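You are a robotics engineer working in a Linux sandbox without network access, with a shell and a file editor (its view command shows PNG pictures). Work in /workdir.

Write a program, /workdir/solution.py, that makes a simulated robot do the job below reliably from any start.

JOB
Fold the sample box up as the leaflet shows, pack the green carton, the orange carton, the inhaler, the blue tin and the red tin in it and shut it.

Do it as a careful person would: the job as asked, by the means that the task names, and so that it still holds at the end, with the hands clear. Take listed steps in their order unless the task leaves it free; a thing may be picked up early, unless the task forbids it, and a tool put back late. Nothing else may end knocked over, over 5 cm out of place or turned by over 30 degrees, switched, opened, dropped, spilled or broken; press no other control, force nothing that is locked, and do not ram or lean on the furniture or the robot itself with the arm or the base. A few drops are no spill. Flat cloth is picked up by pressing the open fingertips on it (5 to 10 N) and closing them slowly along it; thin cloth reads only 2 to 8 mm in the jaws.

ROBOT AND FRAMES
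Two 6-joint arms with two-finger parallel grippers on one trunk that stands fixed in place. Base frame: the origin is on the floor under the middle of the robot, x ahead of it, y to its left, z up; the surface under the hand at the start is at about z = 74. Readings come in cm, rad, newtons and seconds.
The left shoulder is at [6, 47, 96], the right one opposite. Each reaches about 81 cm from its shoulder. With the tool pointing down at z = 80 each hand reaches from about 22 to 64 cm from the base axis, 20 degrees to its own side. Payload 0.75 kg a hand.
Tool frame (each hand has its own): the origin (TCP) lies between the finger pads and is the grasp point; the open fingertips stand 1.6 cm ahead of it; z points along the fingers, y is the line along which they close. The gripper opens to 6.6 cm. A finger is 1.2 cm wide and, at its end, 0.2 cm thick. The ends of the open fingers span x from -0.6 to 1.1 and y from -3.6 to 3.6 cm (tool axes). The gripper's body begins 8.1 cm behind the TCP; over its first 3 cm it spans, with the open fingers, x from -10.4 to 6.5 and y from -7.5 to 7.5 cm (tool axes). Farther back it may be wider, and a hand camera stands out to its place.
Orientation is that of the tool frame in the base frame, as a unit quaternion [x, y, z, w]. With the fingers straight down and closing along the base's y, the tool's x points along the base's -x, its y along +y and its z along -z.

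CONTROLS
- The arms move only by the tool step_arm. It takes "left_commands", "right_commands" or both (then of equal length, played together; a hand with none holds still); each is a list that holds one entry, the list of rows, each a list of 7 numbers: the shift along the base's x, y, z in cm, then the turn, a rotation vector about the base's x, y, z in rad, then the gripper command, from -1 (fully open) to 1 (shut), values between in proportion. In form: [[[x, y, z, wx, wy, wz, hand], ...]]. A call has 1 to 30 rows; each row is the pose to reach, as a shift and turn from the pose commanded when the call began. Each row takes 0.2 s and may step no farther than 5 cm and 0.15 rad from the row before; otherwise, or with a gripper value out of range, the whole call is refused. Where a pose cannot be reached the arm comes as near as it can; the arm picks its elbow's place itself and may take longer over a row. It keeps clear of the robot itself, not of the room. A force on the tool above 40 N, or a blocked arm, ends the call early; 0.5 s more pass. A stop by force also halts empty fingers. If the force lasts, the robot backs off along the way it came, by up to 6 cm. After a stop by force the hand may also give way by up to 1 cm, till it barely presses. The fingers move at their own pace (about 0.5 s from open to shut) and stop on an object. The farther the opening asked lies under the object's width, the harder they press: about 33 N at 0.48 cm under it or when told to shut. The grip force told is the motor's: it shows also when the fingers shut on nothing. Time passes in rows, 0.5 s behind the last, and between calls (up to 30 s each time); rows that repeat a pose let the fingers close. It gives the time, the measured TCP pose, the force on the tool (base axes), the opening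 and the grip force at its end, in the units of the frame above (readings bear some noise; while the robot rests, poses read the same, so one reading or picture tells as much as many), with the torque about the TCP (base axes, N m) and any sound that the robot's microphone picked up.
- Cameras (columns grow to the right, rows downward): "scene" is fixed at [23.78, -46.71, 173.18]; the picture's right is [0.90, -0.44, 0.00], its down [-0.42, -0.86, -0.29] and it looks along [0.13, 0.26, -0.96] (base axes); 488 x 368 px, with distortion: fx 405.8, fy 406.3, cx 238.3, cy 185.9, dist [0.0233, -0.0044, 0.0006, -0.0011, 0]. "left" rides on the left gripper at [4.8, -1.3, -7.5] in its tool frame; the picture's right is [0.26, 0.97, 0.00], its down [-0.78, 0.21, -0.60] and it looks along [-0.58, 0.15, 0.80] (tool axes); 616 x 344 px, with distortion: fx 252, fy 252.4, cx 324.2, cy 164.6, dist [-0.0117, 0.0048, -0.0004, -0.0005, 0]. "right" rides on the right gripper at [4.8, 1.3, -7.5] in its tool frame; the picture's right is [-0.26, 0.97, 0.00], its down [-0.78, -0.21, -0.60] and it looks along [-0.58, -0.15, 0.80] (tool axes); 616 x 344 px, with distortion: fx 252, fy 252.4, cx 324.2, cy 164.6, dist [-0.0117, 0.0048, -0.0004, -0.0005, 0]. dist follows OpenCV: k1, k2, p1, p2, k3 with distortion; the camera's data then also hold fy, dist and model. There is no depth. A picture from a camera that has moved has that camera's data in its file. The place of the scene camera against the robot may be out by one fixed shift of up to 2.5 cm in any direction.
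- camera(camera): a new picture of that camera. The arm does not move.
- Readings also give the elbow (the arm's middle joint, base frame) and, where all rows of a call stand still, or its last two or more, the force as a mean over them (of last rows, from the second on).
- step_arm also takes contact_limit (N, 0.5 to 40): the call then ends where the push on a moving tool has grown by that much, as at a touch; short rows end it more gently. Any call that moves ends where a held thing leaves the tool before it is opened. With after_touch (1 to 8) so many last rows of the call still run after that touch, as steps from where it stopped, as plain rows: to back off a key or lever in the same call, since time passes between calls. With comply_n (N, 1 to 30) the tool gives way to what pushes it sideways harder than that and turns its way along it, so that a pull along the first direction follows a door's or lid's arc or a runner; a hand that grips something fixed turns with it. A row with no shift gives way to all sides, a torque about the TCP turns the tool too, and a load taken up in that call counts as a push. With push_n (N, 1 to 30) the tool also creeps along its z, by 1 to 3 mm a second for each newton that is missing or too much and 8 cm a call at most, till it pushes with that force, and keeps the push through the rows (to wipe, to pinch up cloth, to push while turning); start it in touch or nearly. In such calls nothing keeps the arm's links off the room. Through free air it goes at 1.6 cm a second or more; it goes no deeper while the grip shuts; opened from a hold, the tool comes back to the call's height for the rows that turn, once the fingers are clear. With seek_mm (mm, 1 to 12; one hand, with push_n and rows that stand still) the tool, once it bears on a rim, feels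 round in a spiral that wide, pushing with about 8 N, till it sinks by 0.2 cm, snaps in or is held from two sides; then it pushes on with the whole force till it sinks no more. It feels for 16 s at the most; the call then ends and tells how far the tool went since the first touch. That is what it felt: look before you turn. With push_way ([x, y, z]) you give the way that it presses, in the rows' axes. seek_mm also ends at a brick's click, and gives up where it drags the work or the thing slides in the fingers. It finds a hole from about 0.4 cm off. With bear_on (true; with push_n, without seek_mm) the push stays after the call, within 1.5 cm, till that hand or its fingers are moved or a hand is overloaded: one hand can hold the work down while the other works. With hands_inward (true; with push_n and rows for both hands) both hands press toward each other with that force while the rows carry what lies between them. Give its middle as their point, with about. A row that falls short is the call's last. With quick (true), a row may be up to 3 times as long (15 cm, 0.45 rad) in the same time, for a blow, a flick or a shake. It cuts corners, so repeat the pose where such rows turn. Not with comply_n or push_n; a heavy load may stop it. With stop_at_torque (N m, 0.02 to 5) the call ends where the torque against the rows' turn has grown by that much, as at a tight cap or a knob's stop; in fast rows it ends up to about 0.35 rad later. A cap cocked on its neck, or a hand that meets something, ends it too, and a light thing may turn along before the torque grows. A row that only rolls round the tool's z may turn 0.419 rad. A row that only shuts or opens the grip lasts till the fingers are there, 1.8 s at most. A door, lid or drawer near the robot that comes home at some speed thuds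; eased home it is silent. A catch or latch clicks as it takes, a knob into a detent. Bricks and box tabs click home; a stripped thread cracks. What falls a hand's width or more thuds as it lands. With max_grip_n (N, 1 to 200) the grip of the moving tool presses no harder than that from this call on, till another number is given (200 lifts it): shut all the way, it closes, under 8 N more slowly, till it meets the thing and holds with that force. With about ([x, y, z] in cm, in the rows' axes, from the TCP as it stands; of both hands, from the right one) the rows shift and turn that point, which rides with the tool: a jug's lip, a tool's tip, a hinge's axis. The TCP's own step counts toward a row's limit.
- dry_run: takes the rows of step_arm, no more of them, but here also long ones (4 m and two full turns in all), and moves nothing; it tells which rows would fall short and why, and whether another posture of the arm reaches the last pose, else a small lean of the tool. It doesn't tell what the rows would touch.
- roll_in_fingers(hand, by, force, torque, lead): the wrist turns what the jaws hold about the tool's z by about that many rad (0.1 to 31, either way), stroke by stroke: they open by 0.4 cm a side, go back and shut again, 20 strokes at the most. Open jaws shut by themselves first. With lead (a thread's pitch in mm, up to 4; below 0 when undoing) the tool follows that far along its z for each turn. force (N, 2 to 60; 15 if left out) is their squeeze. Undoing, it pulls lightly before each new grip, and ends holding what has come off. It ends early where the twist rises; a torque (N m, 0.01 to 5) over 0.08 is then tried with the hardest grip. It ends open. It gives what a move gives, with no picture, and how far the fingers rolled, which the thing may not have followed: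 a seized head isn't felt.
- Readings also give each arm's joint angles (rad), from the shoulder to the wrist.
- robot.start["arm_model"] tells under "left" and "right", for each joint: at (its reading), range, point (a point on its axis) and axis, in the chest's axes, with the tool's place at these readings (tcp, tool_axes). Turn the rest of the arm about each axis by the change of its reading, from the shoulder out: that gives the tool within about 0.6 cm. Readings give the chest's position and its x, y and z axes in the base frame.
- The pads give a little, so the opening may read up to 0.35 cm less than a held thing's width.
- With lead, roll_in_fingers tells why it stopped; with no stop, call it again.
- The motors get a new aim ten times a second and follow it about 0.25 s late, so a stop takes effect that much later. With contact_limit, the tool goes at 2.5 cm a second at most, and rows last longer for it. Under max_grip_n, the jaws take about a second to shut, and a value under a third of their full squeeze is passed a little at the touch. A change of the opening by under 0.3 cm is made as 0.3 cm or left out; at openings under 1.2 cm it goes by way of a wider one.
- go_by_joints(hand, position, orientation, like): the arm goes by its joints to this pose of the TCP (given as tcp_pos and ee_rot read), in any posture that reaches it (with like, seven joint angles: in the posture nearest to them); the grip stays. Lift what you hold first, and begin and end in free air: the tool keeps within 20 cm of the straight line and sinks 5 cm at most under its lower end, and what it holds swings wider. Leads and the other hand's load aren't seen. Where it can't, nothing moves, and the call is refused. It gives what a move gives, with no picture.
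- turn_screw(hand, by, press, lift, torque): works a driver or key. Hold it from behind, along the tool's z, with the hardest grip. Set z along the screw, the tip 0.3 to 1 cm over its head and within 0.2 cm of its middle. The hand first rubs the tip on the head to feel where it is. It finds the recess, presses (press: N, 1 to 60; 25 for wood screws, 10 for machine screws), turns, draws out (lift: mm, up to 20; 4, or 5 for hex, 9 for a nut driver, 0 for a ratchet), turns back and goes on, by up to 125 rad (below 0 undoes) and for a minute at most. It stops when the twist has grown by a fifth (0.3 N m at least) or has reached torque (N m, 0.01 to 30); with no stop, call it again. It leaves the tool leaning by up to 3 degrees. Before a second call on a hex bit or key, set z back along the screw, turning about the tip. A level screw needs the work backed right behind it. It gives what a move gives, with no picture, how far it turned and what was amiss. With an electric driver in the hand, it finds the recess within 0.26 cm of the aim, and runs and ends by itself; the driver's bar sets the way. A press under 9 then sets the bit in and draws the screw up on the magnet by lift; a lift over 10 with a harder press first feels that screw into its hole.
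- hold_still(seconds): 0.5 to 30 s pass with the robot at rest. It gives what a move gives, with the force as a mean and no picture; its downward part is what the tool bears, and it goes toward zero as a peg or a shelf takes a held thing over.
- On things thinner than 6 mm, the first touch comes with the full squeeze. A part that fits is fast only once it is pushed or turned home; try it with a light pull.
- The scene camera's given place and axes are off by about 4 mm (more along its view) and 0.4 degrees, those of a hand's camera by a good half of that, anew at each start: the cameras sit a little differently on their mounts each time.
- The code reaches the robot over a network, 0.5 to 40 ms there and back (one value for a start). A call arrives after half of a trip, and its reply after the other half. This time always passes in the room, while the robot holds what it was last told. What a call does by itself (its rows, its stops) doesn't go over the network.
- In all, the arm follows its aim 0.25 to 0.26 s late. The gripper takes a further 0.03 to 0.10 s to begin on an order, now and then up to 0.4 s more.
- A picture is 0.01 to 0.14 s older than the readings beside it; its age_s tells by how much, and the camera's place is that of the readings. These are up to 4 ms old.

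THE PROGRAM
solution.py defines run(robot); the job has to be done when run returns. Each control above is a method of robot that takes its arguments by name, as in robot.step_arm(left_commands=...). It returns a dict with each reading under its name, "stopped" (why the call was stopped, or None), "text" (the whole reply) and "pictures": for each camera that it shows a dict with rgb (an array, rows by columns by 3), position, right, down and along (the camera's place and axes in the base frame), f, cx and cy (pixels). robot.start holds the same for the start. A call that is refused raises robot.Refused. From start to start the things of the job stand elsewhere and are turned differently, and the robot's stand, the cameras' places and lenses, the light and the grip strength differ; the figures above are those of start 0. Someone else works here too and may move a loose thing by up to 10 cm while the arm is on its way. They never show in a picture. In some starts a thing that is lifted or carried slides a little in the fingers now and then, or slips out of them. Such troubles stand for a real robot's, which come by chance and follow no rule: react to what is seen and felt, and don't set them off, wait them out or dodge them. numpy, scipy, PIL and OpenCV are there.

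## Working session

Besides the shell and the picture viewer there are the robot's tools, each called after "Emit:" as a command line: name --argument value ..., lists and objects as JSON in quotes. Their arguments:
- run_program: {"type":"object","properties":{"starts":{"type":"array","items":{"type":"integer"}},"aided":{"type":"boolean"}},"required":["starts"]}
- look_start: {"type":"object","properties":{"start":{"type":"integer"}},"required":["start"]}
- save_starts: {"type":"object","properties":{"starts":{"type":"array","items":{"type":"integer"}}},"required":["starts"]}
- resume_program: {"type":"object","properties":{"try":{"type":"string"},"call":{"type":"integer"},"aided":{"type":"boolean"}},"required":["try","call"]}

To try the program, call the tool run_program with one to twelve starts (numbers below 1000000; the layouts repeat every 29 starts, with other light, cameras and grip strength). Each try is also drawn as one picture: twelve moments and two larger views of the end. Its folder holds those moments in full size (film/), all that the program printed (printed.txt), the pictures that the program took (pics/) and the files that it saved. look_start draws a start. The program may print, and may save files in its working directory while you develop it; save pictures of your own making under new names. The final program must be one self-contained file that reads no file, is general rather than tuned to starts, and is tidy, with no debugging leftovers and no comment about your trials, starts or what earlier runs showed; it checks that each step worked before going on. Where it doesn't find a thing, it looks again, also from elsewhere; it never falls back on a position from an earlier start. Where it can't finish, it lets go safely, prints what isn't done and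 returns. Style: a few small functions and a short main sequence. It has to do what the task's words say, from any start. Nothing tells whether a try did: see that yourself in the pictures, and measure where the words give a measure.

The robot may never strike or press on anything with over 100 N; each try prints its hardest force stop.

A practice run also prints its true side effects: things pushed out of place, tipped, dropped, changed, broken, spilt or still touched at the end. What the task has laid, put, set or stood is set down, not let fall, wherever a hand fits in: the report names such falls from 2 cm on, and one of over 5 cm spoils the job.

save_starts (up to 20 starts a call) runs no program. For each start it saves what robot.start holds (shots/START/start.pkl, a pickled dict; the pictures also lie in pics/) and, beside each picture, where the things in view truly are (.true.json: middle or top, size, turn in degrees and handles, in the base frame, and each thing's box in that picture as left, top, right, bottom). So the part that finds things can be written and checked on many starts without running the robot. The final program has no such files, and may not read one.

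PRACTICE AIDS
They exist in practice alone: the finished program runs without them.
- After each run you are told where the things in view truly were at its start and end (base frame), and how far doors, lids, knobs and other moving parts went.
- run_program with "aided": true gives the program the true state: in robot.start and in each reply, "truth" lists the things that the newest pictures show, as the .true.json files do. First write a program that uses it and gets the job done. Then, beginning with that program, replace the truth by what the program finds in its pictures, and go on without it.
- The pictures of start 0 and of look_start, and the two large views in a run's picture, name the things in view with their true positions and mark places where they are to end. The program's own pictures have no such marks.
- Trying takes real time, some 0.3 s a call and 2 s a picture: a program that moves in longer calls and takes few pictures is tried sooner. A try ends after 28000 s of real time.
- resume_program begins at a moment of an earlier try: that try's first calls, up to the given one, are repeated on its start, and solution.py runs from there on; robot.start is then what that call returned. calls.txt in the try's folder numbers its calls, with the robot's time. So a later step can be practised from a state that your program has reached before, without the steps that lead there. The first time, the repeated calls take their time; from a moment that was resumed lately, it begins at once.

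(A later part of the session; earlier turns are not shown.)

Emit:
run_program --starts '[200,201,202,203,204,205,206,207,208,209,210,211]'

```text
start 200: the program ran to its end; ended at 1379 s after 944 calls; force stops 2, the hardest at 40 N; side effects: none; picture: runs/093_start200/film.png
truly, at the start (base frame, cm): sample box middle [43.7, -22.2, 74.1], turned -169.0 degrees; green carton middle [48.7, 21.6, 75.8], turned -7.0 degrees; sample box inside top [43.7, -22.4, 74.3], turned -169.0 degrees; orange carton middle [47.9, 15.0, 75.8], turned -7.0 degrees; inhaler middle [47.5, 8.2, 75.8], turned -7.0 degrees; blue tin middle [42.5, 2.0, 75.8], turned -7.0 degrees; red tin middle [49.8, 1.1, 75.8], turned -7.0 degrees; sample box right front ear middle [30.4, -14.8, 74.1], turned to -0.0 degrees (shut 90.0, open 0.0); sample box right side middle [32.2, -24.4, 74.1], turned to 0.0 degrees (shut 90.0, open 0.0); sample box front wall middle [41.9, -12.8, 74.1], turned to -0.0 degrees (shut 90.0, open 0.0); sample box wall top middle [41.3, -10.1, 74.1], turned to -0.0 degrees (shut 90.0, open 0.0); sample box inner wall middle [40.8, -7.4, 74.1], turned to 0.0 degrees (shut 90.0, open 0.0); sample box right back ear middle [34.0, -33.8, 74.1], turned to 0.0 degrees (shut 90.0, open 0.0); sample board middle [47.3, 10.8, 74.4], turned -7.0 degrees; sample box back wall middle [45.4, -31.7, 74.1], turned to -0.0 degrees (shut 90.0, open 0.0); sample box left front ear middle [53.2, -10.5, 74.1], turned to -0.0 degrees (shut 90.0, open 0.0)
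truly, at the end (base frame, cm): sample box middle [30.4, -10.7, 74.1], turned 174.0 degrees; sample box right lid wing middle [21.8, -10.2, 77.3], turned to 93.3 degrees (shut 90.0, open 0.0); sample box lid middle [30.3, -11.4, 79.2], turned to 91.5 degrees (shut 90.0, open 0.0); sample box right side middle [21.3, -9.7, 76.6], turned to 89.2 degrees (shut 90.0, open 0.0); sample box wall top middle [31.1, -3.8, 79.1], turned to 82.9 degrees (shut 90.0, open 0.0); sample box right back ear middle [23.3, -16.8, 76.6], turned to 89.4 degrees (shut 90.0, open 0.0); sample box lid flap middle [31.0, -4.7, 77.3], turned to 88.0 degrees (shut 90.0, open 0.0); sample box inner wall middle [31.0, -4.2, 76.7], turned to 96.2 degrees (shut 90.0, open 0.0); sample box back wall middle [29.7, -17.9, 76.6], turned to 87.3 degrees (shut 90.0, open 0.0); sample box front wall middle [31.1, -3.5, 76.6], turned to 89.5 degrees (shut 90.0, open 0.0); sample box left lid wing middle [39.0, -11.9, 77.3], turned to 90.5 degrees (shut 90.0, open 0.0); sample box left side middle [39.5, -11.6, 76.6], turned to 89.2 degrees (shut 90.0, open 0.0); sample board middle [47.4, 10.8, 74.4], turned -7.0 degrees
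truly, parts that move: sample box right front ear turns from 90 (shut) to 0 (open) degrees: -0 at the start, -9.5 to 147.5 on the way, 89.6 at the end; sample box right side turns from 90 (shut) to 0 (open) degrees: 0 at the start, 0 to 139.2 on the way, 89.2 at the end; sample box front wall turns from 90 (shut) to 0 (open) degrees: -0 at the start, -0.4 to 104.3 on the way, 89.5 at the end; sample box wall top turns from 90 (shut) to 0 (open) degrees: -0 at the start, -0 to 135.3 on the way, 82.9 at the end; sample box inner wall turns from 90 (shut) to 0 (open) degrees: 0 at the start, -1 to 107.8 on the way, 96.2 at the end; sample box right back ear turns from 90 (shut) to 0 (open) degrees: 0 at the start, -9.5 to 158.7 on the way, 89.4 at the end; sample box back wall turns from 90 (shut) to 0 (open) degrees: -0 at the start, -3 to 90.5 on the way, 87.3 at the end; sample box left front ear turns from 90 (shut) to 0 (open) degrees: -0 at the start, -18.6 to 147.5 on the way, 89.6 at the end

start 201: the program ran to its end; ended at 1198 s after 804 calls; force stops 2, the hardest at 47 N; side effects: none; picture: runs/093_start201/film.png
truly, at the start (base frame, cm): sample box middle [35.2, -19.9, 74.1], turned 170.0 degrees; green carton middle [35.3, 15.4, 75.8], turned 71.0 degrees; sample box inside top [35.2, -20.0, 74.3], turned 170.0 degrees; orange carton middle [41.5, 13.2, 75.8], turned 71.0 degrees; inhaler middle [48.1, 11.4, 75.8], turned 71.0 degrees; blue tin middle [53.2, 5.2, 75.8], turned 71.0 degrees; red tin middle [55.6, 12.2, 75.8], turned 71.0 degrees; sample board middle [45.5, 11.8, 74.4], turned 71.0 degrees; sample box front wall middle [37.0, -10.4, 74.1], turned to -0.0 degrees (shut 90.0, open 0.0); sample box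 right side middle [23.8, -17.8, 74.1], turned to 0.0 degrees (shut 90.0, open 0.0); sample box right front ear middle [25.6, -8.2, 74.1], turned to -0.0 degrees (shut 90.0, open 0.0); sample box wall top middle [37.5, -7.6, 74.1], turned to -0.0 degrees (shut 90.0, open 0.0); sample box inner wall middle [37.9, -5.0, 74.1], turned to 0.0 degrees (shut 90.0, open 0.0); sample box back wall middle [33.5, -29.3, 74.1], turned to -0.0 degrees (shut 90.0, open 0.0); sample box right back ear middle [22.1, -27.2, 74.1], turned to 0.0 degrees (shut 90.0, open 0.0); sample box left side middle [46.7, -21.9, 74.1], turned to 0.0 degrees (shut 90.0, open 0.0)
truly, at the end (base frame, cm): sample box middle [29.5, -11.1, 74.1], turned 174.0 degrees; sample box right lid wing middle [20.9, -10.6, 77.3], turned to 94.9 degrees (shut 90.0, open 0.0); sample box lid middle [29.4, -11.8, 79.1], turned to 92.1 degrees (shut 90.0, open 0.0); sample box right side middle [20.3, -10.1, 76.6], turned to 89.3 degrees (shut 90.0, open 0.0); sample box wall top middle [30.2, -4.2, 79.1], turned to 85.9 degrees (shut 90.0, open 0.0); sample box right back ear middle [22.4, -17.2, 76.6], turned to 89.4 degrees (shut 90.0, open 0.0); sample box lid flap middle [30.1, -5.1, 77.2], turned to 87.5 degrees (shut 90.0, open 0.0); sample box inner wall middle [30.1, -4.6, 76.7], turned to 93.3 degrees (shut 90.0, open 0.0); sample box back wall middle [28.7, -18.3, 76.6], turned to 87.4 degrees (shut 90.0, open 0.0); sample box front wall middle [30.2, -3.9, 76.6], turned to 89.4 degrees (shut 90.0, open 0.0); sample box left side middle [38.6, -12.0, 76.6], turned to 89.3 degrees (shut 90.0, open 0.0); sample board middle [45.5, 11.8, 74.4], turned 71.0 degrees
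truly, parts that move: sample box front wall turns from 90 (shut) to 0 (open) degrees: -0 at the start, -5.6 to 92.2 on the way, 89.4 at the end; sample box right side turns from 90 (shut) to 0 (open) degrees: 0 at the start, 0 to 136.5 on the way, 89.3 at the end; sample box right front ear turns from 90 (shut) to 0 (open) degrees: -0 at the start, -4.5 to 126.8 on the way, 89.6 at the end; sample box wall top turns from 90 (shut) to 0 (open) degrees: -0 at the start, -0.1 to 145.4 on the way, 85.9 at the end; sample box inner wall turns from 90 (shut) to 0 (open) degrees: 0 at the start, -1 to 108.3 on the way, 93.3 at the end; sample box back wall turns from 90 (shut) to 0 (open) degrees: -0 at the start, -2.1 to 90.5 on the way, 87.4 at the end; sample box right back ear turns from 90 (shut) to 0 (open) degrees: 0 at the start, -4.5 to 154.3 on the way, 89.4 at the end; sample box left side turns from 90 (shut) to 0 (open) degrees: 0 at the start, 0 to 143.9 on the way, 89.3 at the end

start 202: the program ran to its end; ended at 1242 s after 857 calls; force stops 4, the hardest at 44 N; side effects: none; picture: runs/093_start202/film.png
truly, at the start (base frame, cm): sample box middle [29.8, -12.0, 74.1], turned -155.0 degrees; green carton middle [36.1, 17.7, 75.8], turned 138.0 degrees; sample box inside top [29.9, -12.2, 74.3], turned -155.0 degrees; orange carton middle [40.5, 22.7, 75.8], turned 138.0 degrees; inhaler middle [44.7, 28.0, 75.8], turned 138.0 degrees; blue tin middle [52.3, 30.3, 75.8], turned 138.0 degrees; red tin middle [46.8, 35.3, 75.8], turned 138.0 degrees; sample box front wall middle [25.8, -3.3, 74.1], turned to -0.0 degrees (shut 90.0, open 0.0); sample box wall top middle [24.6, -0.7, 74.1], turned to -0.0 degrees (shut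 90.0, open 0.0); sample box inner wall middle [23.5, 1.7, 74.1], turned to 0.0 degrees (shut 90.0, open 0.0); sample box left front ear middle [36.3, 1.7, 74.1], turned to -0.0 degrees (shut 90.0, open 0.0); sample board middle [43.3, 25.8, 74.4], turned 138.0 degrees; sample box left side middle [40.4, -7.2, 74.1], turned to 0.0 degrees (shut 90.0, open 0.0); sample box right side middle [19.2, -16.9, 74.1], turned to 0.0 degrees (shut 90.0, open 0.0); sample box back wall middle [33.8, -20.8, 74.1], turned to -0.0 degrees (shut 90.0, open 0.0); sample box left back ear middle [44.3, -15.9, 74.1], turned to 0.0 degrees (shut 90.0, open 0.0)
truly, at the end (base frame, cm): sample box right lid wing middle [20.7, -10.6, 77.1], turned to 95.2 degrees (shut 90.0, open 0.0); sample box lid middle [29.2, -11.7, 78.9], turned to 93.7 degrees (shut 90.0, open 0.0); sample box right side middle [20.2, -10.1, 76.6], turned to 90.9 degrees (shut 90.0, open 0.0); sample box wall top middle [29.9, -4.2, 79.1], turned to 83.5 degrees (shut 90.0, open 0.0); sample box lid flap middle [29.8, -5.0, 76.8], turned to 86.0 degrees (shut 90.0, open 0.0); sample box inner wall middle [29.9, -4.6, 76.7], turned to 95.6 degrees (shut 90.0, open 0.0); sample box back wall middle [28.5, -18.2, 76.6], turned to 87.5 degrees (shut 90.0, open 0.0); sample box front wall middle [29.9, -3.9, 76.6], turned to 89.5 degrees (shut 90.0, open 0.0); sample box left side middle [38.4, -11.9, 76.6], turned to 89.5 degrees (shut 90.0, open 0.0); sample board middle [43.3, 25.8, 74.4], turned 138.0 degrees
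truly, parts that move: sample box front wall turns from 90 (shut) to 0 (open) degrees: -0 at the start, -1.3 to 97.1 on the way, 89.5 at the end; sample box wall top turns from 90 (shut) to 0 (open) degrees: -0 at the start, -0.1 to 146.7 on the way, 83.5 at the end; sample box inner wall turns from 90 (shut) to 0 (open) degrees: 0 at the start, -1.1 to 108.4 on the way, 95.6 at the end; sample box left front ear turns from 90 (shut) to 0 (open) degrees: -0 at the start, -24.1 to 127.1 on the way, 89.6 at the end; sample box left side turns from 90 (shut) to 0 (open) degrees: 0 at the start, 0 to 145 on the way, 89.5 at the end; sample box right side turns from 90 (shut) to 0 (open) degrees: 0 at the start, 0 to 140.3 on the way, 90.9 at the end; sample box back wall turns from 90 (shut) to 0 (open) degrees: -0 at the start, -1.1 to 90.5 on the way, 87.5 at the end; sample box left back ear turns from 90 (shut) to 0 (open) degrees: 0 at the start, -24.1 to 150.7 on the way, 89.4 at the end

start 203: the program ran to its end; ended at 1222 s after 848 calls; force stops 0; side effects: none; picture: runs/093_start203/film.png
truly, at the start (base frame, cm): sample box middle [42.4, -26.6, 74.1], turned -174.0 degrees; green carton middle [42.2, 1.0, 75.8], turned -164.0 degrees; sample box inside top [42.4, -26.8, 74.3], turned -174.0 degrees; orange carton middle [40.4, 7.4, 75.8], turned -164.0 degrees; inhaler middle [38.0, 13.8, 75.8], turned -164.0 degrees; blue tin middle [40.1, 21.5, 75.8], turned -164.0 degrees; red tin middle [33.0, 19.4, 75.8], turned -164.0 degrees; sample box front wall middle [41.4, -17.1, 74.1], turned to -0.0 degrees (shut 90.0, open 0.0); sample box wall top middle [41.1, -14.3, 74.1], turned to -0.0 degrees (shut 90.0, open 0.0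); sample box inner wall middle [40.8, -11.6, 74.1], turned to 0.0 degrees (shut 90.0, open 0.0); sample box right front ear middle [29.8, -18.2, 74.1], turned to -0.0 degrees (shut 90.0, open 0.0); sample box right side middle [30.8, -27.9, 74.1], turned to 0.0 degrees (shut 90.0, open 0.0); sample box left front ear middle [52.9, -15.7, 74.1], turned to -0.0 degrees (shut 90.0, open 0.0); sample box left side middle [53.9, -25.4, 74.1], turned to 0.0 degrees (shut 90.0, open 0.0); sample box back wall middle [43.4, -36.2, 74.1], turned to -0.0 degrees (shut 90.0, open 0.0); sample board middle [39.2, 11.4, 74.4], turned -164.0 degrees
truly, at the end (base frame, cm): sample box middle [29.7, -11.0, 74.1], turned 174.0 degrees; sample box right lid wing middle [21.1, -10.5, 77.2], turned to 94.4 degrees (shut 90.0, open 0.0); sample box lid middle [29.6, -11.7, 79.0], turned to 92.8 degrees (shut 90.0, open 0.0); sample box right side middle [20.6, -10.0, 76.6], turned to 89.4 degrees (shut 90.0, open 0.0); sample box wall top middle [30.4, -4.2, 79.1], turned to 83.1 degrees (shut 90.0, open 0.0); sample box right back ear middle [22.5, -17.1, 76.6], turned to 89.4 degrees (shut 90.0, open 0.0); sample box lid flap middle [30.3, -5.0, 77.0], turned to 86.9 degrees (shut 90.0, open 0.0); sample box inner wall middle [30.4, -4.6, 76.7], turned to 96.0 degrees (shut 90.0, open 0.0); sample box front wall middle [30.5, -3.9, 76.6], turned to 89.5 degrees (shut 90.0, open 0.0); sample box back wall middle [28.9, -18.3, 76.6], turned to 87.4 degrees (shut 90.0, open 0.0); sample box left side middle [38.8, -12.0, 76.6], turned to 89.4 degrees (shut 90.0, open 0.0); sample board middle [39.2, 11.4, 74.4], turned -164.0 degrees
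truly, parts that move: sample box front wall turns from 90 (shut) to 0 (open) degrees: -0 at the start, -1.7 to 94.3 on the way, 89.5 at the end; sample box wall top turns from 90 (shut) to 0 (open) degrees: -0 at the start, -0.1 to 135 on the way, 83.1 at the end; sample box inner wall turns from 90 (shut) to 0 (open) degrees: 0 at the start, -1.3 to 107.7 on the way, 96 at the end; sample box right front ear turns from 90 (shut) to 0 (open) degrees: -0 at the start, -11.7 to 125.6 on the way, 89.6 at the end; sample box right side turns from 90 (shut) to 0 (open) degrees: 0 at the start, 0 to 140.2 on the way, 89.4 at the end; sample box left front ear turns from 90 (shut) to 0 (open) degrees: -0 at the start, -28.8 to 114.5 on the way, 89.6 at the end; sample box left side turns from 90 (shut) to 0 (open) degrees: 0 at the start, 0 to 148.2 on the way, 89.4 at the end; sample box back wall turns from 90 (shut) to 0 (open) degrees: -0 at the start, -3.5 to 90.5 on the way, 87.4 at the end

start 204: the program ran to its end; ended at 1210 s after 822 calls; force stops 3, the hardest at 51 N; side effects: none; picture: runs/093_start204/film.png
truly, at the start (base frame, cm): sample box middle [32.9, -17.9, 74.1], turned 158.0 degrees; green carton middle [50.1, 13.2, 75.8], turned -150.0 degrees; sample box inside top [32.8, -18.0, 74.3], turned 158.0 degrees; orange carton middle [46.8, 18.9, 75.8], turned -150.0 degrees; inhaler middle [43.1, 24.6, 75.8], turned -150.0 degrees; blue tin middle [43.3, 32.5, 75.8], turned -150.0 degrees; red tin middle [36.9, 28.9, 75.8], turned -150.0 degrees; sample box front wall middle [36.4, -8.9, 74.1], turned to -0.0 degrees (shut 90.0, open 0.0); sample box wall top middle [37.5, -6.3, 74.1], turned to -0.0 degrees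 (shut 90.0, open 0.0); sample box inner wall middle [38.5, -3.8, 74.1], turned to 0.0 degrees (shut 90.0, open 0.0); sample box right front ear middle [25.7, -4.5, 74.1], turned to -0.0 degrees (shut 90.0, open 0.0); sample board middle [44.7, 22.5, 74.4], turned -150.0 degrees; sample box right side middle [22.1, -13.6, 74.1], turned to 0.0 degrees (shut 90.0, open 0.0); sample box left front ear middle [47.3, -13.1, 74.1], turned to -0.0 degrees (shut 90.0, open 0.0); sample box left side middle [43.7, -22.1, 74.1], turned to 0.0 degrees (shut 90.0, open 0.0); sample box back wall middle [29.3, -26.8, 74.1], turned to -0.0 degrees (shut 90.0, open 0.0)
truly, at the end (base frame, cm): sample box inside top [29.3, -8.9, 74.3], turned 175.0 degrees; sample box right lid wing middle [20.8, -8.5, 77.0], turned to 95.3 degrees (shut 90.0, open 0.0); sample box right side middle [20.2, -8.0, 76.6], turned to 90.5 degrees (shut 90.0, open 0.0); sample box lid middle [29.2, -9.5, 78.8], turned to 94.2 degrees (shut 90.0, open 0.0); sample box wall top middle [29.9, -1.9, 79.1], turned to 83.9 degrees (shut 90.0, open 0.0); sample box lid flap middle [29.8, -2.8, 76.6], turned to 85.5 degrees (shut 90.0, open 0.0); sample box inner wall middle [29.8, -2.3, 76.7], turned to 95.2 degrees (shut 90.0, open 0.0); sample box back wall middle [28.7, -16.0, 76.6], turned to 87.6 degrees (shut 90.0, open 0.0); sample box front wall middle [29.9, -1.6, 76.6], turned to 89.4 degrees (shut 90.0, open 0.0); sample box left side middle [38.4, -9.5, 76.6], turned to 89.6 degrees (shut 90.0, open 0.0); sample board middle [44.8, 22.5, 74.4], turned -150.0 degrees; sample box leaflet middle [60.0, -23.3, 87.3], turned -91.0 degrees
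truly, parts that move: sample box front wall turns from 90 (shut) to 0 (open) degrees: -0 at the start, -5.7 to 94.2 on the way, 89.4 at the end; sample box wall top turns from 90 (shut) to 0 (open) degrees: -0 at the start, -0 to 146.3 on the way, 83.9 at the end; sample box inner wall turns from 90 (shut) to 0 (open) degrees: 0 at the start, -1.4 to 108 on the way, 95.2 at the end; sample box right front ear turns from 90 (shut) to 0 (open) degrees: -0 at the start, -5.4 to 129.7 on the way, 89.6 at the end; sample box right side turns from 90 (shut) to 0 (open) degrees: 0 at the start, 0 to 137.1 on the way, 90.5 at the end; sample box left front ear turns from 90 (shut) to 0 (open) degrees: -0 at the start, -28.3 to 116.2 on the way, 89.6 at the end; sample box left side turns from 90 (shut) to 0 (open) degrees: 0 at the start, 0 to 147.5 on the way, 89.6 at the end; sample box back wall turns from 90 (shut) to 0 (open) degrees: -0 at the start, -3.4 to 90.5 on the way, 87.6 at the end

start 205: the program ran to its end; ended at 1252 s after 852 calls; force stops 2, the hardest at 47 N; side effects: none; picture: runs/093_start205/film.png
truly, at the start (base frame, cm): sample box middle [36.0, -31.3, 74.1], turned 177.0 degrees; green carton middle [44.7, -4.5, 75.8], turned -159.0 degrees; sample box inside top [36.0, -31.5, 74.3], turned 177.0 degrees; orange carton middle [42.4, 1.7, 75.8], turned -159.0 degrees; inhaler middle [39.6, 7.9, 75.8], turned -159.0 degrees; blue tin middle [41.0, 15.7, 75.8], turned -159.0 degrees; red tin middle [34.1, 13.1, 75.8], turned -159.0 degrees; sample box left side middle [47.7, -31.8, 74.1], turned to 0.0 degrees (shut 90.0, open 0.0); sample box left back ear middle [47.2, -41.4, 74.1], turned to 0.0 degrees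 (shut 90.0, open 0.0); sample box back wall middle [35.6, -40.9, 74.1], turned to -0.0 degrees (shut 90.0, open 0.0); sample board middle [40.9, 5.6, 74.4], turned -159.0 degrees; sample box left front ear middle [48.1, -22.1, 74.1], turned to -0.0 degrees (shut 90.0, open 0.0); sample box left lid wing middle [45.7, -50.8, 74.1], turned to 0.0 degrees (shut 90.0, open 0.0); sample box front wall middle [36.5, -21.7, 74.1], turned to -0.0 degrees (shut 90.0, open 0.0); sample box lid middle [35.2, -50.0, 74.1], turned to 0.0 degrees (shut 90.0, open 0.0); sample box wall top middle [36.6, -18.9, 74.1], turned to -0.0 degrees (shut 90.0, open 0.0)
truly, at the end (base frame, cm): sample box right lid wing middle [30.0, -24.4, 77.1], turned to 93.3 degrees (shut 90.0, open 0.0); sample box right side middle [29.4, -24.1, 76.6], turned to 89.5 degrees (shut 90.0, open 0.0); sample box lid middle [38.4, -22.5, 79.0], turned to 93.0 degrees (shut 90.0, open 0.0); sample box wall top middle [36.6, -15.2, 79.1], turned to 84.2 degrees (shut 90.0, open 0.0); sample box lid flap middle [36.8, -16.0, 76.9], turned to 86.7 degrees (shut 90.0, open 0.0); sample box inner wall middle [36.7, -15.6, 76.7], turned to 94.9 degrees (shut 90.0, open 0.0); sample box back wall middle [40.0, -28.9, 76.6], turned to 87.5 degrees (shut 90.0, open 0.0); sample box front wall middle [36.5, -14.9, 76.6], turned to 89.4 degrees (shut 90.0, open 0.0); sample box left side middle [47.1, -19.6, 76.6], turned to 89.5 degrees (shut 90.0, open 0.0); sample board middle [40.9, 5.6, 74.4], turned -159.0 degrees
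truly, parts that move: sample box left side turns from 90 (shut) to 0 (open) degrees: 0 at the start, 0 to 139 on the way, 89.5 at the end; sample box left back ear turns from 90 (shut) to 0 (open) degrees: 0 at the start, -9.7 to 154.6 on the way, 89.4 at the end; sample box back wall turns from 90 (shut) to 0 (open) degrees: -0 at the start, -4.5 to 90.5 on the way, 87.5 at the end; sample box left front ear turns from 90 (shut) to 0 (open) degrees: -0 at the start, -9.8 to 117.6 on the way, 89.6 at the end; sample box left lid wing turns from 90 (shut) to 0 (open) degrees: 0 at the start, 0 to 171 on the way, 91.9 at the end; sample box front wall turns from 90 (shut) to 0 (open) degrees: -0 at the start, -6.2 to 94.8 on the way, 89.4 at the end; sample box lid turns from 90 (shut) to 0 (open) degrees: 0 at the start, -0.3 to 93 on the way, 93 at the end; sample box wall top turns from 90 (shut) to 0 (open) degrees: -0 at the start, -0 to 138.5 on the way, 84.2 at the end

start 206: the program ran to its end; ended at 1249 s after 839 calls; force stops 1, the hardest at 40 N; side effects: none; picture: runs/093_start206/film.png
truly, at the start (base frame, cm): sample box middle [34.4, -15.5, 74.1], turned -159.0 degrees; green carton middle [39.2, 18.5, 75.8], turned 87.0 degrees; sample box inside top [34.5, -15.7, 74.3], turned -159.0 degrees; orange carton middle [45.8, 18.2, 75.8], turned 87.0 degrees; inhaler middle [52.7, 18.3, 75.8], turned 87.0 degrees; blue tin middle [59.2, 13.8, 75.8], turned 87.0 degrees; red tin middle [59.6, 21.2, 75.8], turned 87.0 degrees; sample box front wall middle [31.0, -6.5, 74.1], turned to -0.0 degrees (shut 90.0, open 0.0); sample box wall top middle [30.0, -3.9, 74.1], turned to -0.0 degrees (shut 90.0, open 0.0);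 sample box inner wall middle [29.1, -1.4, 74.1], turned to 0.0 degrees (shut 90.0, open 0.0); sample box left front ear middle [41.8, -2.3, 74.1], turned to -0.0 degrees (shut 90.0, open 0.0); sample box left side middle [45.3, -11.4, 74.1], turned to 0.0 degrees (shut 90.0, open 0.0); sample box right front ear middle [20.1, -10.5, 74.1], turned to -0.0 degrees (shut 90.0, open 0.0); sample board middle [50.0, 18.0, 74.4], turned 87.0 degrees; sample box right side middle [23.5, -19.6, 74.1], turned to 0.0 degrees (shut 90.0, open 0.0); sample box back wall middle [37.8, -24.6, 74.1], turned to -0.0 degrees (shut 90.0, open 0.0)
truly, at the end (base frame, cm): sample box middle [30.1, -10.3, 74.1], turned -171.0 degrees; sample box right lid wing middle [21.6, -12.1, 77.4], turned to 91.9 degrees (shut 90.0, open 0.0); sample box lid middle [30.2, -11.0, 79.2], turned to 91.1 degrees (shut 90.0, open 0.0); sample box right side middle [21.0, -11.8, 76.6], turned to 89.5 degrees (shut 90.0, open 0.0); sample box wall top middle [28.9, -3.5, 79.1], turned to 83.2 degrees (shut 90.0, open 0.0); sample box lid flap middle [29.1, -4.3, 77.4], turned to 88.3 degrees (shut 90.0, open 0.0); sample box inner wall middle [29.0, -3.9, 76.7], turned to 95.9 degrees (shut 90.0, open 0.0); sample box front wall middle [28.9, -3.2, 76.6], turned to 89.4 degrees (shut 90.0, open 0.0); sample box back wall middle [31.2, -17.4, 76.6], turned to 87.3 degrees (shut 90.0, open 0.0); sample box left side middle [39.1, -8.8, 76.6], turned to 89.5 degrees (shut 90.0, open 0.0); sample board middle [50.1, 18.0, 74.4], turned 87.0 degrees
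truly, parts that move: sample box front wall turns from 90 (shut) to 0 (open) degrees: -0 at the start, -5.1 to 95 on the way, 89.4 at the end; sample box wall top turns from 90 (shut) to 0 (open) degrees: -0 at the start, -0.1 to 139.2 on the way, 83.2 at the end; sample box inner wall turns from 90 (shut) to 0 (open) degrees: 0 at the start, -1.1 to 108.5 on the way, 95.9 at the end; sample box left front ear turns from 90 (shut) to 0 (open) degrees: -0 at the start, -4.9 to 118.1 on the way, 89.6 at the end; sample box left side turns from 90 (shut) to 0 (open) degrees: 0 at the start, 0 to 136.2 on the way, 89.5 at the end; sample box right front ear turns from 90 (shut) to 0 (open) degrees: -0 at the start, -3.8 to 128.2 on the way, 89.6 at the end; sample box right side turns from 90 (shut) to 0 (open) degrees: 0 at the start, 0 to 136 on the way, 89.5 at the end; sample box back wall turns from 90 (shut) to 0 (open) degrees: -0 at the start, -2.5 to 90.5 on the way, 87.3 at the end

start 207: the program ran to its end; ended at 1295 s after 888 calls; force stops 2, the hardest at 40 N; side effects: none; picture: runs/093_start207/film.png
truly, at the start (base frame, cm): sample box middle [32.2, -12.4, 74.1], turned 150.0 degrees; green carton middle [45.9, 31.6, 75.8], turned -41.0 degrees; sample box inside top [32.1, -12.5, 74.3], turned 150.0 degrees; orange carton middle [41.6, 26.6, 75.8], turned -41.0 degrees; inhaler middle [37.5, 21.1, 75.8], turned -41.0 degrees; blue tin middle [29.9, 18.6, 75.8], turned -41.0 degrees; red tin middle [35.5, 13.8, 75.8], turned -41.0 degrees; sample board middle [38.8, 23.4, 74.4], turned -41.0 degrees; sample box right side middle [22.1, -6.6, 74.1], turned to 0.0 degrees (shut 90.0, open 0.0); sample box right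 front ear middle [26.9, 1.8, 74.1], turned to -0.0 degrees (shut 90.0, open 0.0); sample box front wall middle [36.9, -4.0, 74.1], turned to -0.0 degrees (shut 90.0, open 0.0); sample box wall top middle [38.3, -1.6, 74.1], turned to -0.0 degrees (shut 90.0, open 0.0); sample box inner wall middle [39.6, 0.8, 74.1], turned to -0.0 degrees (shut 90.0, open 0.0); sample box right back ear middle [17.4, -15.0, 74.1], turned to 0.0 degrees (shut 90.0, open 0.0); sample box back wall middle [27.4, -20.7, 74.1], turned to -0.0 degrees (shut 90.0, open 0.0); sample box left side middle [42.3, -18.1, 74.1], turned to 0.0 degrees (shut 90.0, open 0.0)
truly, at the end (base frame, cm): sample box middle [30.8, -9.5, 74.1], turned -171.0 degrees; sample box inside top [30.8, -9.7, 74.3], turned -171.0 degrees; sample box right lid wing middle [22.4, -11.0, 77.0], turned to 95.9 degrees (shut 90.0, open 0.0); sample box lid middle [30.9, -10.0, 78.8], turned to 91.7 degrees (shut 90.0, open 0.0); sample box right side middle [21.7, -10.9, 76.6], turned to 89.4 degrees (shut 90.0, open 0.0); sample box wall top middle [29.7, -2.7, 79.1], turned to 84.3 degrees (shut 90.0, open 0.0); sample box right back ear middle [25.5, -17.2, 76.6], turned to 89.7 degrees (shut 90.0, open 0.0); sample box inner wall middle [29.8, -3.1, 76.7], turned to 94.8 degrees (shut 90.0, open 0.0); sample box lid flap middle [29.9, -3.5, 76.6], turned to 88.5 degrees (shut 90.0, open 0.0); sample box front wall middle [29.7, -2.4, 76.6], turned to 89.4 degrees (shut 90.0, open 0.0); sample box back wall middle [31.9, -16.6, 76.6], turned to 90.2 degrees (shut 90.0, open 0.0); sample board middle [38.9, 23.4, 74.4], turned -41.0 degrees; sample box left side middle [39.9, -8.1, 76.6], turned to 89.4 degrees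 (shut 90.0, open 0.0)
truly, parts that move: sample box right side turns from 90 (shut) to 0 (open) degrees: 0 at the start, 0 to 145.3 on the way, 89.4 at the end; sample box right front ear turns from 90 (shut) to 0 (open) degrees: -0 at the start, -22.4 to 129 on the way, 89.6 at the end; sample box front wall turns from 90 (shut) to 0 (open) degrees: -0 at the start, -6.2 to 94.4 on the way, 89.4 at the end; sample box wall top turns from 90 (shut) to 0 (open) degrees: -0 at the start, -0 to 143.4 on the way, 84.3 at the end; sample box inner wall turns from 90 (shut) to 0 (open) degrees: -0 at the start, -4.4 to 107.3 on the way, 94.8 at the end; sample box right back ear turns from 90 (shut) to 0 (open) degrees: 0 at the start, -22.4 to 158 on the way, 89.7 at the end; sample box back wall turns from 90 (shut) to 0 (open) degrees: -0 at the start, -5.8 to 90.5 on the way, 90.2 at the end; sample box left side turns from 90 (shut) to 0 (open) degrees: 0 at the start, 0 to 138.3 on the way, 89.4 at the end

start 208: the program ran to its end; ended at 1362 s after 917 calls; force stops 1, the hardest at 44 N; side effects: none; picture: runs/093_start208/film.png
truly, at the start (base frame, cm): sample box middle [37.1, -15.0, 74.1], turned -174.0 degrees; green carton middle [53.1, 24.6, 75.8], turned -61.0 degrees; sample box inside top [37.1, -15.2, 74.3], turned -174.0 degrees; orange carton middle [47.3, 21.4, 75.8], turned -61.0 degrees; inhaler middle [41.5, 17.7, 75.8], turned -61.0 degrees; blue tin middle [33.6, 18.1, 75.8], turned -61.0 degrees; red tin middle [37.1, 11.6, 75.8], turned -61.0 degrees; sample box front wall middle [36.0, -5.5, 74.1], turned to -0.0 degrees (shut 90.0, open 0.0); sample box wall top middle [35.7, -2.7, 74.1], turned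 to -0.0 degrees (shut 90.0, open 0.0); sample box inner wall middle [35.4, 0.0, 74.1], turned to 0.0 degrees (shut 90.0, open 0.0); sample box right front ear middle [24.5, -6.6, 74.1], turned to -0.0 degrees (shut 90.0, open 0.0); sample box left front ear middle [47.5, -4.1, 74.1], turned to -0.0 degrees (shut 90.0, open 0.0); sample box right side middle [25.5, -16.3, 74.1], turned to 0.0 degrees (shut 90.0, open 0.0); sample box left side middle [48.6, -13.8, 74.1], turned to 0.0 degrees (shut 90.0, open 0.0); sample box back wall middle [38.2, -24.6, 74.1], turned to -0.0 degrees (shut 90.0, open 0.0); sample board middle [43.6, 19.4, 74.4], turned -61.0 degrees
truly, at the end (base frame, cm): sample box inside top [29.4, -11.7, 74.3], turned 175.0 degrees; sample box right lid wing middle [20.9, -11.2, 77.0], turned to 93.5 degrees (shut 90.0, open 0.0); sample box lid middle [29.4, -12.2, 78.9], turned to 94.1 degrees (shut 90.0, open 0.0); sample box right side middle [20.3, -10.7, 76.6], turned to 89.6 degrees (shut 90.0, open 0.0); sample box wall top middle [30.1, -4.7, 79.1], turned to 82.7 degrees (shut 90.0, open 0.0); sample box lid flap middle [30.0, -5.5, 76.7], turned to 85.7 degrees (shut 90.0, open 0.0); sample box inner wall middle [30.1, -5.1, 76.7], turned to 96.4 degrees (shut 90.0, open 0.0); sample box front wall middle [30.1, -4.4, 76.6], turned to 89.5 degrees (shut 90.0, open 0.0); sample box back wall middle [28.8, -18.8, 76.6], turned to 87.5 degrees (shut 90.0, open 0.0); sample box left side middle [38.6, -12.4, 76.6], turned to 89.6 degrees (shut 90.0, open 0.0); sample board middle [43.6, 19.4, 74.4], turned -61.0 degrees
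truly, parts that move: sample box front wall turns from 90 (shut) to 0 (open) degrees: -0 at the start, -7.1 to 103.3 on the way, 89.5 at the end; sample box wall top turns from 90 (shut) to 0 (open) degrees: -0 at the start, -0.1 to 146.1 on the way, 82.7 at the end; sample box inner wall turns from 90 (shut) to 0 (open) degrees: 0 at the start, -1 to 109.3 on the way, 96.4 at the end; sample box right front ear turns from 90 (shut) to 0 (open) degrees: -0 at the start, -8.7 to 147.4 on the way, 89.6 at the end; sample box left front ear turns from 90 (shut) to 0 (open) degrees: -0 at the start, -21.9 to 147.4 on the way, 89.6 at the end; sample box right side turns from 90 (shut) to 0 (open) degrees: 0 at the start, 0 to 137.7 on the way, 89.6 at the end; sample box left side turns from 90 (shut) to 0 (open) degrees: 0 at the start, 0 to 144.1 on the way, 89.6 at the end; sample box back wall turns from 90 (shut) to 0 (open) degrees: -0 at the start, -5.5 to 90.5 on the way, 87.5 at the end

start 209: the program ran to its end; ended at 1229 s after 816 calls; force stops 0; side effects: none; picture: runs/093_start209/film.png
truly, at the start (base frame, cm): sample box middle [27.6, -22.7, 74.1], turned 174.0 degrees; green carton middle [55.3, 18.7, 75.8], turned -41.0 degrees; sample box inside top [27.6, -22.9, 74.3], turned 174.0 degrees; orange carton middle [51.0, 13.7, 75.8], turned -41.0 degrees; inhaler middle [46.8, 8.3, 75.8], turned -41.0 degrees; blue tin middle [39.2, 6.0, 75.8], turned -41.0 degrees; red tin middle [44.8, 1.1, 75.8], turned -41.0 degrees; sample box front wall middle [28.6, -13.1, 74.1], turned to -0.0 degrees (shut 90.0, open 0.0); sample box wall top middle [28.9, -10.4, 74.1], turned to -0.0 degrees (shut 90.0, open 0.0);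 sample box inner wall middle [29.2, -7.6, 74.1], turned to -0.0 degrees (shut 90.0, open 0.0); sample box left front ear middle [40.1, -14.2, 74.1], turned to -0.0 degrees (shut 90.0, open 0.0); sample box left side middle [39.2, -23.9, 74.1], turned to 0.0 degrees (shut 90.0, open 0.0); sample box back wall middle [26.6, -32.3, 74.1], turned to -0.0 degrees (shut 90.0, open 0.0); sample box left back ear middle [38.2, -33.4, 74.1], turned to 0.0 degrees (shut 90.0, open 0.0); sample board middle [48.2, 10.6, 74.4], turned -41.0 degrees; sample box lid middle [25.7, -41.3, 74.1], turned to -0.0 degrees (shut 90.0, open 0.0)
truly, at the end (base frame, cm): sample box right lid wing middle [21.7, -11.9, 77.1], turned to 90.8 degrees (shut 90.0, open 0.0); sample box lid middle [30.2, -10.6, 78.9], turned to 93.6 degrees (shut 90.0, open 0.0); sample box right side middle [21.1, -11.6, 76.6], turned to 89.4 degrees (shut 90.0, open 0.0); sample box wall top middle [28.9, -3.2, 79.1], turned to 83.6 degrees (shut 90.0, open 0.0); sample box lid flap middle [29.0, -4.0, 76.8], turned to 86.1 degrees (shut 90.0, open 0.0); sample box inner wall middle [28.9, -3.6, 76.7], turned to 95.6 degrees (shut 90.0, open 0.0); sample box back wall middle [31.4, -17.1, 76.6], turned to 87.5 degrees (shut 90.0, open 0.0); sample box front wall middle [28.8, -2.9, 76.6], turned to 89.4 degrees (shut 90.0, open 0.0); sample box left side middle [39.1, -8.2, 76.6], turned to 89.4 degrees (shut 90.0, open 0.0); sample board middle [48.2, 10.6, 74.4], turned -41.0 degrees
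truly, parts that move: sample box front wall turns from 90 (shut) to 0 (open) degrees: -0 at the start, -6.2 to 96.2 on the way, 89.4 at the end; sample box wall top turns from 90 (shut) to 0 (open) degrees: -0 at the start, -0 to 143.3 on the way, 83.6 at the end; sample box inner wall turns from 90 (shut) to 0 (open) degrees: -0 at the start, -1.1 to 108.4 on the way, 95.6 at the end; sample box left front ear turns from 90 (shut) to 0 (open) degrees: -0 at the start, -18.6 to 123.7 on the way, 89.6 at the end; sample box left side turns from 90 (shut) to 0 (open) degrees: 0 at the start, 0 to 143 on the way, 89.4 at the end; sample box back wall turns from 90 (shut) to 0 (open) degrees: -0 at the start, -6.2 to 90.5 on the way, 87.5 at the end; sample box left back ear turns from 90 (shut) to 0 (open) degrees: 0 at the start, -18.6 to 152.3 on the way, 89.4 at the end; sample box lid turns from 90 (shut) to 0 (open) degrees: -0 at the start, -0.2 to 93.6 on the way, 93.6 at the end

start 210: the program ran to its end; ended at 1261 s after 845 calls; force stops 0; side effects: none; picture: runs/093_start210/film.png
truly, at the start (base frame, cm): sample box middle [27.1, -23.6, 74.1], turned 156.0 degrees; green carton middle [52.4, 7.9, 75.8], turned -123.0 degrees; sample box inside top [27.0, -23.8, 74.3], turned 156.0 degrees; orange carton middle [46.8, 11.4, 75.8], turned -123.0 degrees; inhaler middle [40.8, 14.7, 75.8], turned -123.0 degrees; blue tin middle [37.3, 21.9, 75.8], turned -123.0 degrees; red tin middle [33.4, 15.6, 75.8], turned -123.0 degrees; sample box wall top middle [32.2, -12.3, 74.1], turned to -0.0 degrees (shut 90.0, open 0.0); sample box inner wall middle [33.3, -9.8, 74.1], turned to 0.0 degrees (shut 90.0, open 0.0); sample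 box front wall middle [31.0, -14.8, 74.1], turned to -0.0 degrees (shut 90.0, open 0.0); sample box left front ear middle [41.7, -19.5, 74.1], turned to -0.0 degrees (shut 90.0, open 0.0); sample box right front ear middle [20.5, -10.0, 74.1], turned to -0.0 degrees (shut 90.0, open 0.0); sample box left side middle [37.7, -28.4, 74.1], turned to 0.0 degrees (shut 90.0, open 0.0); sample box right side middle [16.5, -18.9, 74.1], turned to 0.0 degrees (shut 90.0, open 0.0); sample box back wall middle [23.2, -32.4, 74.1], turned to -0.0 degrees (shut 90.0, open 0.0); sample board middle [43.3, 13.7, 74.4], turned -123.0 degrees
truly, at the end (base frame, cm): sample box middle [30.5, -10.1, 74.1], turned -171.0 degrees; sample box right lid wing middle [22.2, -11.9, 77.3], turned to 96.9 degrees (shut 90.0, open 0.0); sample box lid middle [30.6, -10.8, 79.1], turned to 92.0 degrees (shut 90.0, open 0.0); sample box right side middle [21.4, -11.6, 76.6], turned to 89.5 degrees (shut 90.0, open 0.0); sample box wall top middle [29.4, -3.4, 79.1], turned to 82.4 degrees (shut 90.0, open 0.0); sample box right back ear middle [25.2, -17.9, 76.6], turned to 89.4 degrees (shut 90.0, open 0.0); sample box lid flap middle [29.5, -4.2, 77.2], turned to 87.5 degrees (shut 90.0, open 0.0); sample box inner wall middle [29.5, -3.7, 76.7], turned to 96.7 degrees (shut 90.0, open 0.0); sample box back wall middle [31.6, -17.3, 76.6], turned to 87.4 degrees (shut 90.0, open 0.0); sample box front wall middle [29.4, -3.0, 76.6], turned to 89.5 degrees (shut 90.0, open 0.0); sample box left side middle [39.5, -8.7, 76.6], turned to 89.5 degrees (shut 90.0, open 0.0); sample board middle [43.3, 13.7, 74.4], turned -123.0 degrees; sample box leaflet middle [62.7, -27.0, 87.3], turned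 -99.0 degrees
truly, parts that move: sample box wall top turns from 90 (shut) to 0 (open) degrees: -0 at the start, -0 to 141.9 on the way, 82.4 at the end; sample box inner wall turns from 90 (shut) to 0 (open) degrees: 0 at the start, -1.6 to 108.8 on the way, 96.7 at the end; sample box front wall turns from 90 (shut) to 0 (open) degrees: -0 at the start, -4.7 to 96.5 on the way, 89.5 at the end; sample box left front ear turns from 90 (shut) to 0 (open) degrees: -0 at the start, -23.8 to 121.5 on the way, 89.6 at the end; sample box right front ear turns from 90 (shut) to 0 (open) degrees: -0 at the start, -17.2 to 129.7 on the way, 89.6 at the end; sample box left side turns from 90 (shut) to 0 (open) degrees: 0 at the start, 0 to 144.9 on the way, 89.5 at the end; sample box right side turns from 90 (shut) to 0 (open) degrees: 0 at the start, 0 to 142.3 on the way, 89.5 at the end; sample box back wall turns from 90 (shut) to 0 (open) degrees: -0 at the start, -0.9 to 90.5 on the way, 87.4 at the end

start 211: the program ran to its end; ended at 1479 s after 1004 calls; force stops 3, the hardest at 42 N; side effects: ws box lid is still touched; ws antacid does not stay where it was left; ws box does not stay where it was left; picture: runs/093_start211/film.png
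truly, at the start (base frame, cm): sample box middle [32.9, -15.7, 74.1], turned 162.0 degrees; green carton middle [49.6, 5.9, 75.8], turned -151.0 degrees; sample box inside top [32.9, -15.9, 74.3], turned 162.0 degrees; orange carton middle [46.4, 11.7, 75.8], turned -151.0 degrees; inhaler middle [42.7, 17.4, 75.8], turned -151.0 degrees; blue tin middle [42.9, 25.3, 75.8], turned -151.0 degrees; red tin middle [36.5, 21.7, 75.8], turned -151.0 degrees; sample box front wall middle [36.0, -6.6, 74.1], turned to -0.0 degrees (shut 90.0, open 0.0); sample box wall top middle [36.9, -4.0, 74.1], turned to 0.0 degrees (shut 90.0, open 0.0); sample board middle [44.3, 15.3, 74.4], turned -151.0 degrees; sample box inner wall middle [37.8, -1.4, 74.1], turned to 0.0 degrees (shut 90.0, open 0.0); sample box right front ear middle [25.0, -2.8, 74.1], turned to -0.0 degrees (shut 90.0, open 0.0); sample box right side middle [21.9, -12.0, 74.1], turned to 0.0 degrees (shut 90.0, open 0.0); sample box left front ear middle [47.0, -10.2, 74.1], turned to -0.0 degrees (shut 90.0, open 0.0); sample box left side middle [44.0, -19.4, 74.1], turned to 0.0 degrees (shut 90.0, open 0.0); sample box back wall middle [29.9, -24.9, 74.1], turned to -0.0 degrees (shut 90.0, open 0.0)
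truly, at the end (base frame, cm): sample box middle [33.7, -25.9, 84.1], turned -95.0 degrees; green carton middle [31.2, -24.1, 82.9], turned 133.0 degrees; sample box inside top [33.6, -26.1, 84.3], turned -95.0 degrees; orange carton middle [30.8, -26.7, 80.7], turned 133.0 degrees; inhaler middle [30.8, -30.1, 79.0], turned 129.0 degrees; blue tin middle [33.5, -30.2, 83.8], turned -161.0 degrees; red tin middle [33.5, -33.3, 82.0], turned -143.0 degrees; sample box lid middle [31.9, -34.6, 97.0], turned to 38.4 degrees (shut 90.0, open 0.0); sample box lid flap middle [25.3, -36.2, 100.1], turned to 74.1 degrees (shut 90.0, open 0.0); sample box left lid wing middle [31.0, -26.7, 101.0], turned to 89.9 degrees (shut 90.0, open 0.0); sample box right lid wing middle [29.8, -40.9, 91.2], turned to 94.4 degrees (shut 90.0, open 0.0); sample box back wall middle [37.1, -30.9, 91.0], turned to 40.0 degrees (shut 90.0, open 0.0); sample box left back ear middle [35.7, -24.8, 93.7], turned to 85.1 degrees (shut 90.0, open 0.0); sample box right back ear middle [34.8, -35.2, 86.3], turned to 89.3 degrees (shut 90.0, open 0.0); sample box left side middle [32.2, -19.0, 90.4], turned to 89.0 degrees (shut 90.0, open 0.0); sample box right side middle [31.0, -34.0, 80.1], turned to 91.4 degrees (shut 90.0, open 0.0)
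truly, parts that move: sample box front wall turns from 90 (shut) to 0 (open) degrees: -0 at the start, -6.3 to 94.2 on the way, 89.4 at the end; sample box wall top turns from 90 (shut) to 0 (open) degrees: 0 at the start, -0.1 to 142.1 on the way, 85.9 at the end; sample box inner wall turns from 90 (shut) to 0 (open) degrees: 0 at the start, -3 to 109 on the way, 93.2 at the end; sample box right front ear turns from 90 (shut) to 0 (open) degrees: -0 at the start, -5.1 to 124.4 on the way, 89.6 at the end; sample box right side turns from 90 (shut) to 0 (open) degrees: 0 at the start, 0 to 136.5 on the way, 91.4 at the end; sample box left front ear turns from 90 (shut) to 0 (open) degrees: -0 at the start, -15.7 to 116.8 on the way, 89.6 at the end; sample box left side turns from 90 (shut) to 0 (open) degrees: 0 at the start, 0 to 141.9 on the way, 89 at the end; sample box back wall turns from 90 (shut) to 0 (open) degrees: -0 at the start, -1.3 to 90.6 on the way, 40 at the end
Stopped, as the box cannot be made out. Not done: shut the lid
```

View /workdir/runs/093_start211/film.png

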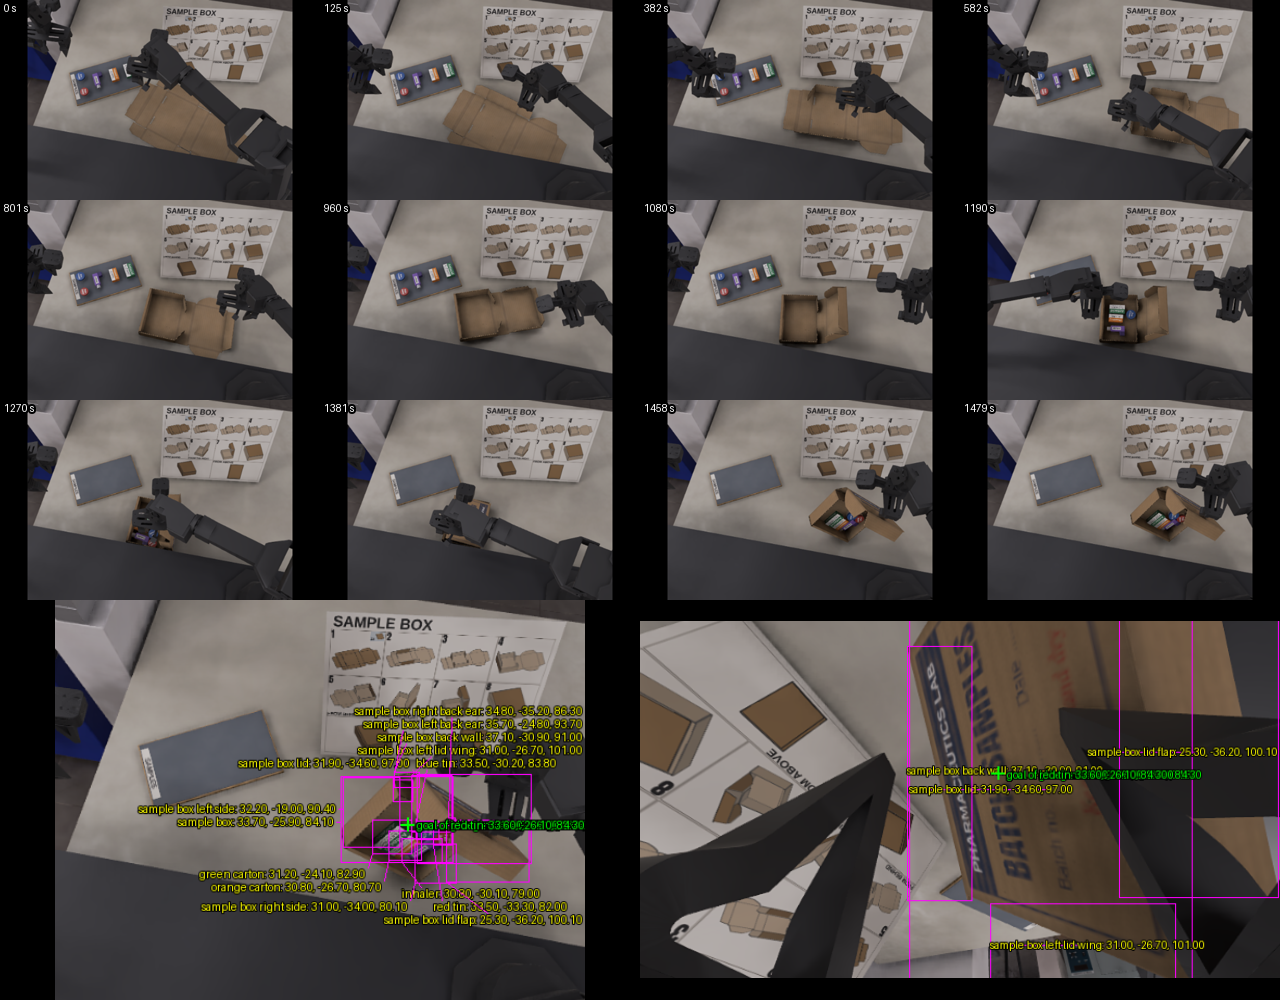

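```bash
cd /workdir/runs && for d in 093_start*; do echo $d $(cat $d/printed.txt | wc -c) $(ls $d/pics | wc -l); done; ls 093_start211 093_start211/film; tail -130 093_start211/calls.txt | cut -c1-200
```

```text
093_start200 0 422
093_start201 0 364
093_start202 0 384
093_start203 0 378
093_start204 0 378
093_start205 0 388
093_start206 0 370
093_start207 0 394
093_start208 0 382
093_start209 0 376
093_start210 0 390
093_start211 63 438
093_start211:
calls.txt
film
film.png
pics
printed.txt
solution.py

093_start211/film:
00_0s.png
01_125s.png
02_382s.png
03_582s.png
04_801s.png
05_960s.png
06_1080s.png
07_1190s.png
08_1270s.png
09_1381s.png
10_1458s.png
11_1479s.png
875 1315.4 s step_arm
876 1316.2 s step_arm
877 1317.1 s step_arm
878 1318.4 s step_arm
879 1319.2 s step_arm
880 1320.3 s step_arm
881 1321.0 s step_arm
882 1322.0 s step_arm
883 1323.3 s step_arm
884 1326.1 s step_arm
885 1327.8 s step_arm
886 1327.9 s camera
887 1328.0 s camera
888 1328.0 s camera
889 1331.7 s step_arm
890 1333.0 s step_arm
891 1337.8 s step_arm
892 1339.0 s step_arm
893 1339.7 s step_arm
894 1340.5 s step_arm
895 1341.2 s step_arm
896 1342.4 s step_arm
897 1343.1 s step_arm
898 1344.1 s step_arm
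899 1344.8 s step_arm
900 1345.7 s step_arm
901 1346.4 s step_arm
902 1350.6 s step_arm
903 1352.7 s step_arm
904 1353.4 s step_arm
905 1354.9 s step_arm
906 1355.7 s step_arm
907 1357.7 s step_arm
908 1358.6 s step_arm
909 1359.4 s step_arm
910 1360.3 s step_arm
911 1361.0 s step_arm
912 1362.0 s step_arm
913 1362.8 s step_arm
914 1363.5 s step_arm
915 1365.0 s step_arm
916 1365.7 s step_arm
917 1366.7 s step_arm
918 1367.6 s step_arm
919 1368.4 s step_arm
920 1369.3 s step_arm
921 1371.0 s step_arm
922 1371.7 s step_arm
923 1372.9 s step_arm
924 1373.6 s step_arm
925 1375.1 s step_arm
926 1376.4 s step_arm
927 1379.2 s step_arm
928 1381.0 s step_arm
929 1381.0 s camera
930 1381.1 s camera
931 1381.1 s camera
932 1384.7 s step_arm
933 1385.8 s step_arm
934 1390.3 s step_arm
935 1391.5 s step_arm
936 1392.3 s step_arm
937 1393.0 s step_arm
938 1394.0 s step_arm
939 1395.1 s step_arm
940 1395.9 s step_arm
941 1396.8 s step_arm
942 1397.6 s step_arm
943 1398.5 s step_arm
944 1402.7 s step_arm
945 1404.6 s step_arm
946 1405.8 s step_arm
947 1406.5 s step_arm
948 1408.5 s step_arm
949 1409.4 s step_arm
950 1410.2 s step_arm
951 1411.1 s step_arm
952 1412.1 s step_arm
953 1412.8 s step_arm
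954 1413.6 s step_arm
955 1415.0 s step_arm
956 1415.7 s step_arm
957 1416.5 s step_arm
958 1417.9 s step_arm
959 1418.7 s step_arm
960 1419.6 s step_arm
961 1420.8 s step_arm
962 1421.5 s step_arm
963 1422.7 s step_arm
964 1423.4 s step_arm
965 1424.9 s step_arm
966 1426.2 s step_arm
967 1429.0 s step_arm
968 1430.8 s step_arm
969 1430.8 s camera
970 1430.9 s camera
971 1430.9 s camera
972 1434.9 s step_arm
973 1438.3 s step_arm
974 1440.0 s step_arm
975 1440.1 s camera
976 1440.1 s camera
977 1440.2 s camera
978 1445.4 s step_arm
979 1447.1 s step_arm
980 1448.9 s step_arm
981 1448.9 s camera
982 1449.0 s camera
983 1449.1 s camera
984 1454.1 s step_arm
985 1455.9 s step_arm
986 1457.6 s step_arm
987 1457.7 s camera
988 1457.7 s camera
989 1457.8 s camera
990 1461.4 s step_arm
991 1463.1 s step_arm
992 1464.9 s step_arm
993 1464.9 s camera
994 1465.0 s camera
995 1465.0 s camera
996 1468.5 s step_arm
997 1470.3 s step_arm
998 1472.0 s step_arm
999 1472.1 s camera
1000 1472.2 s camera
1001 1472.2 s camera
1002 1475.5 s step_arm
1003 1477.2 s step_arm
1004 1479.0 s step_arm
```

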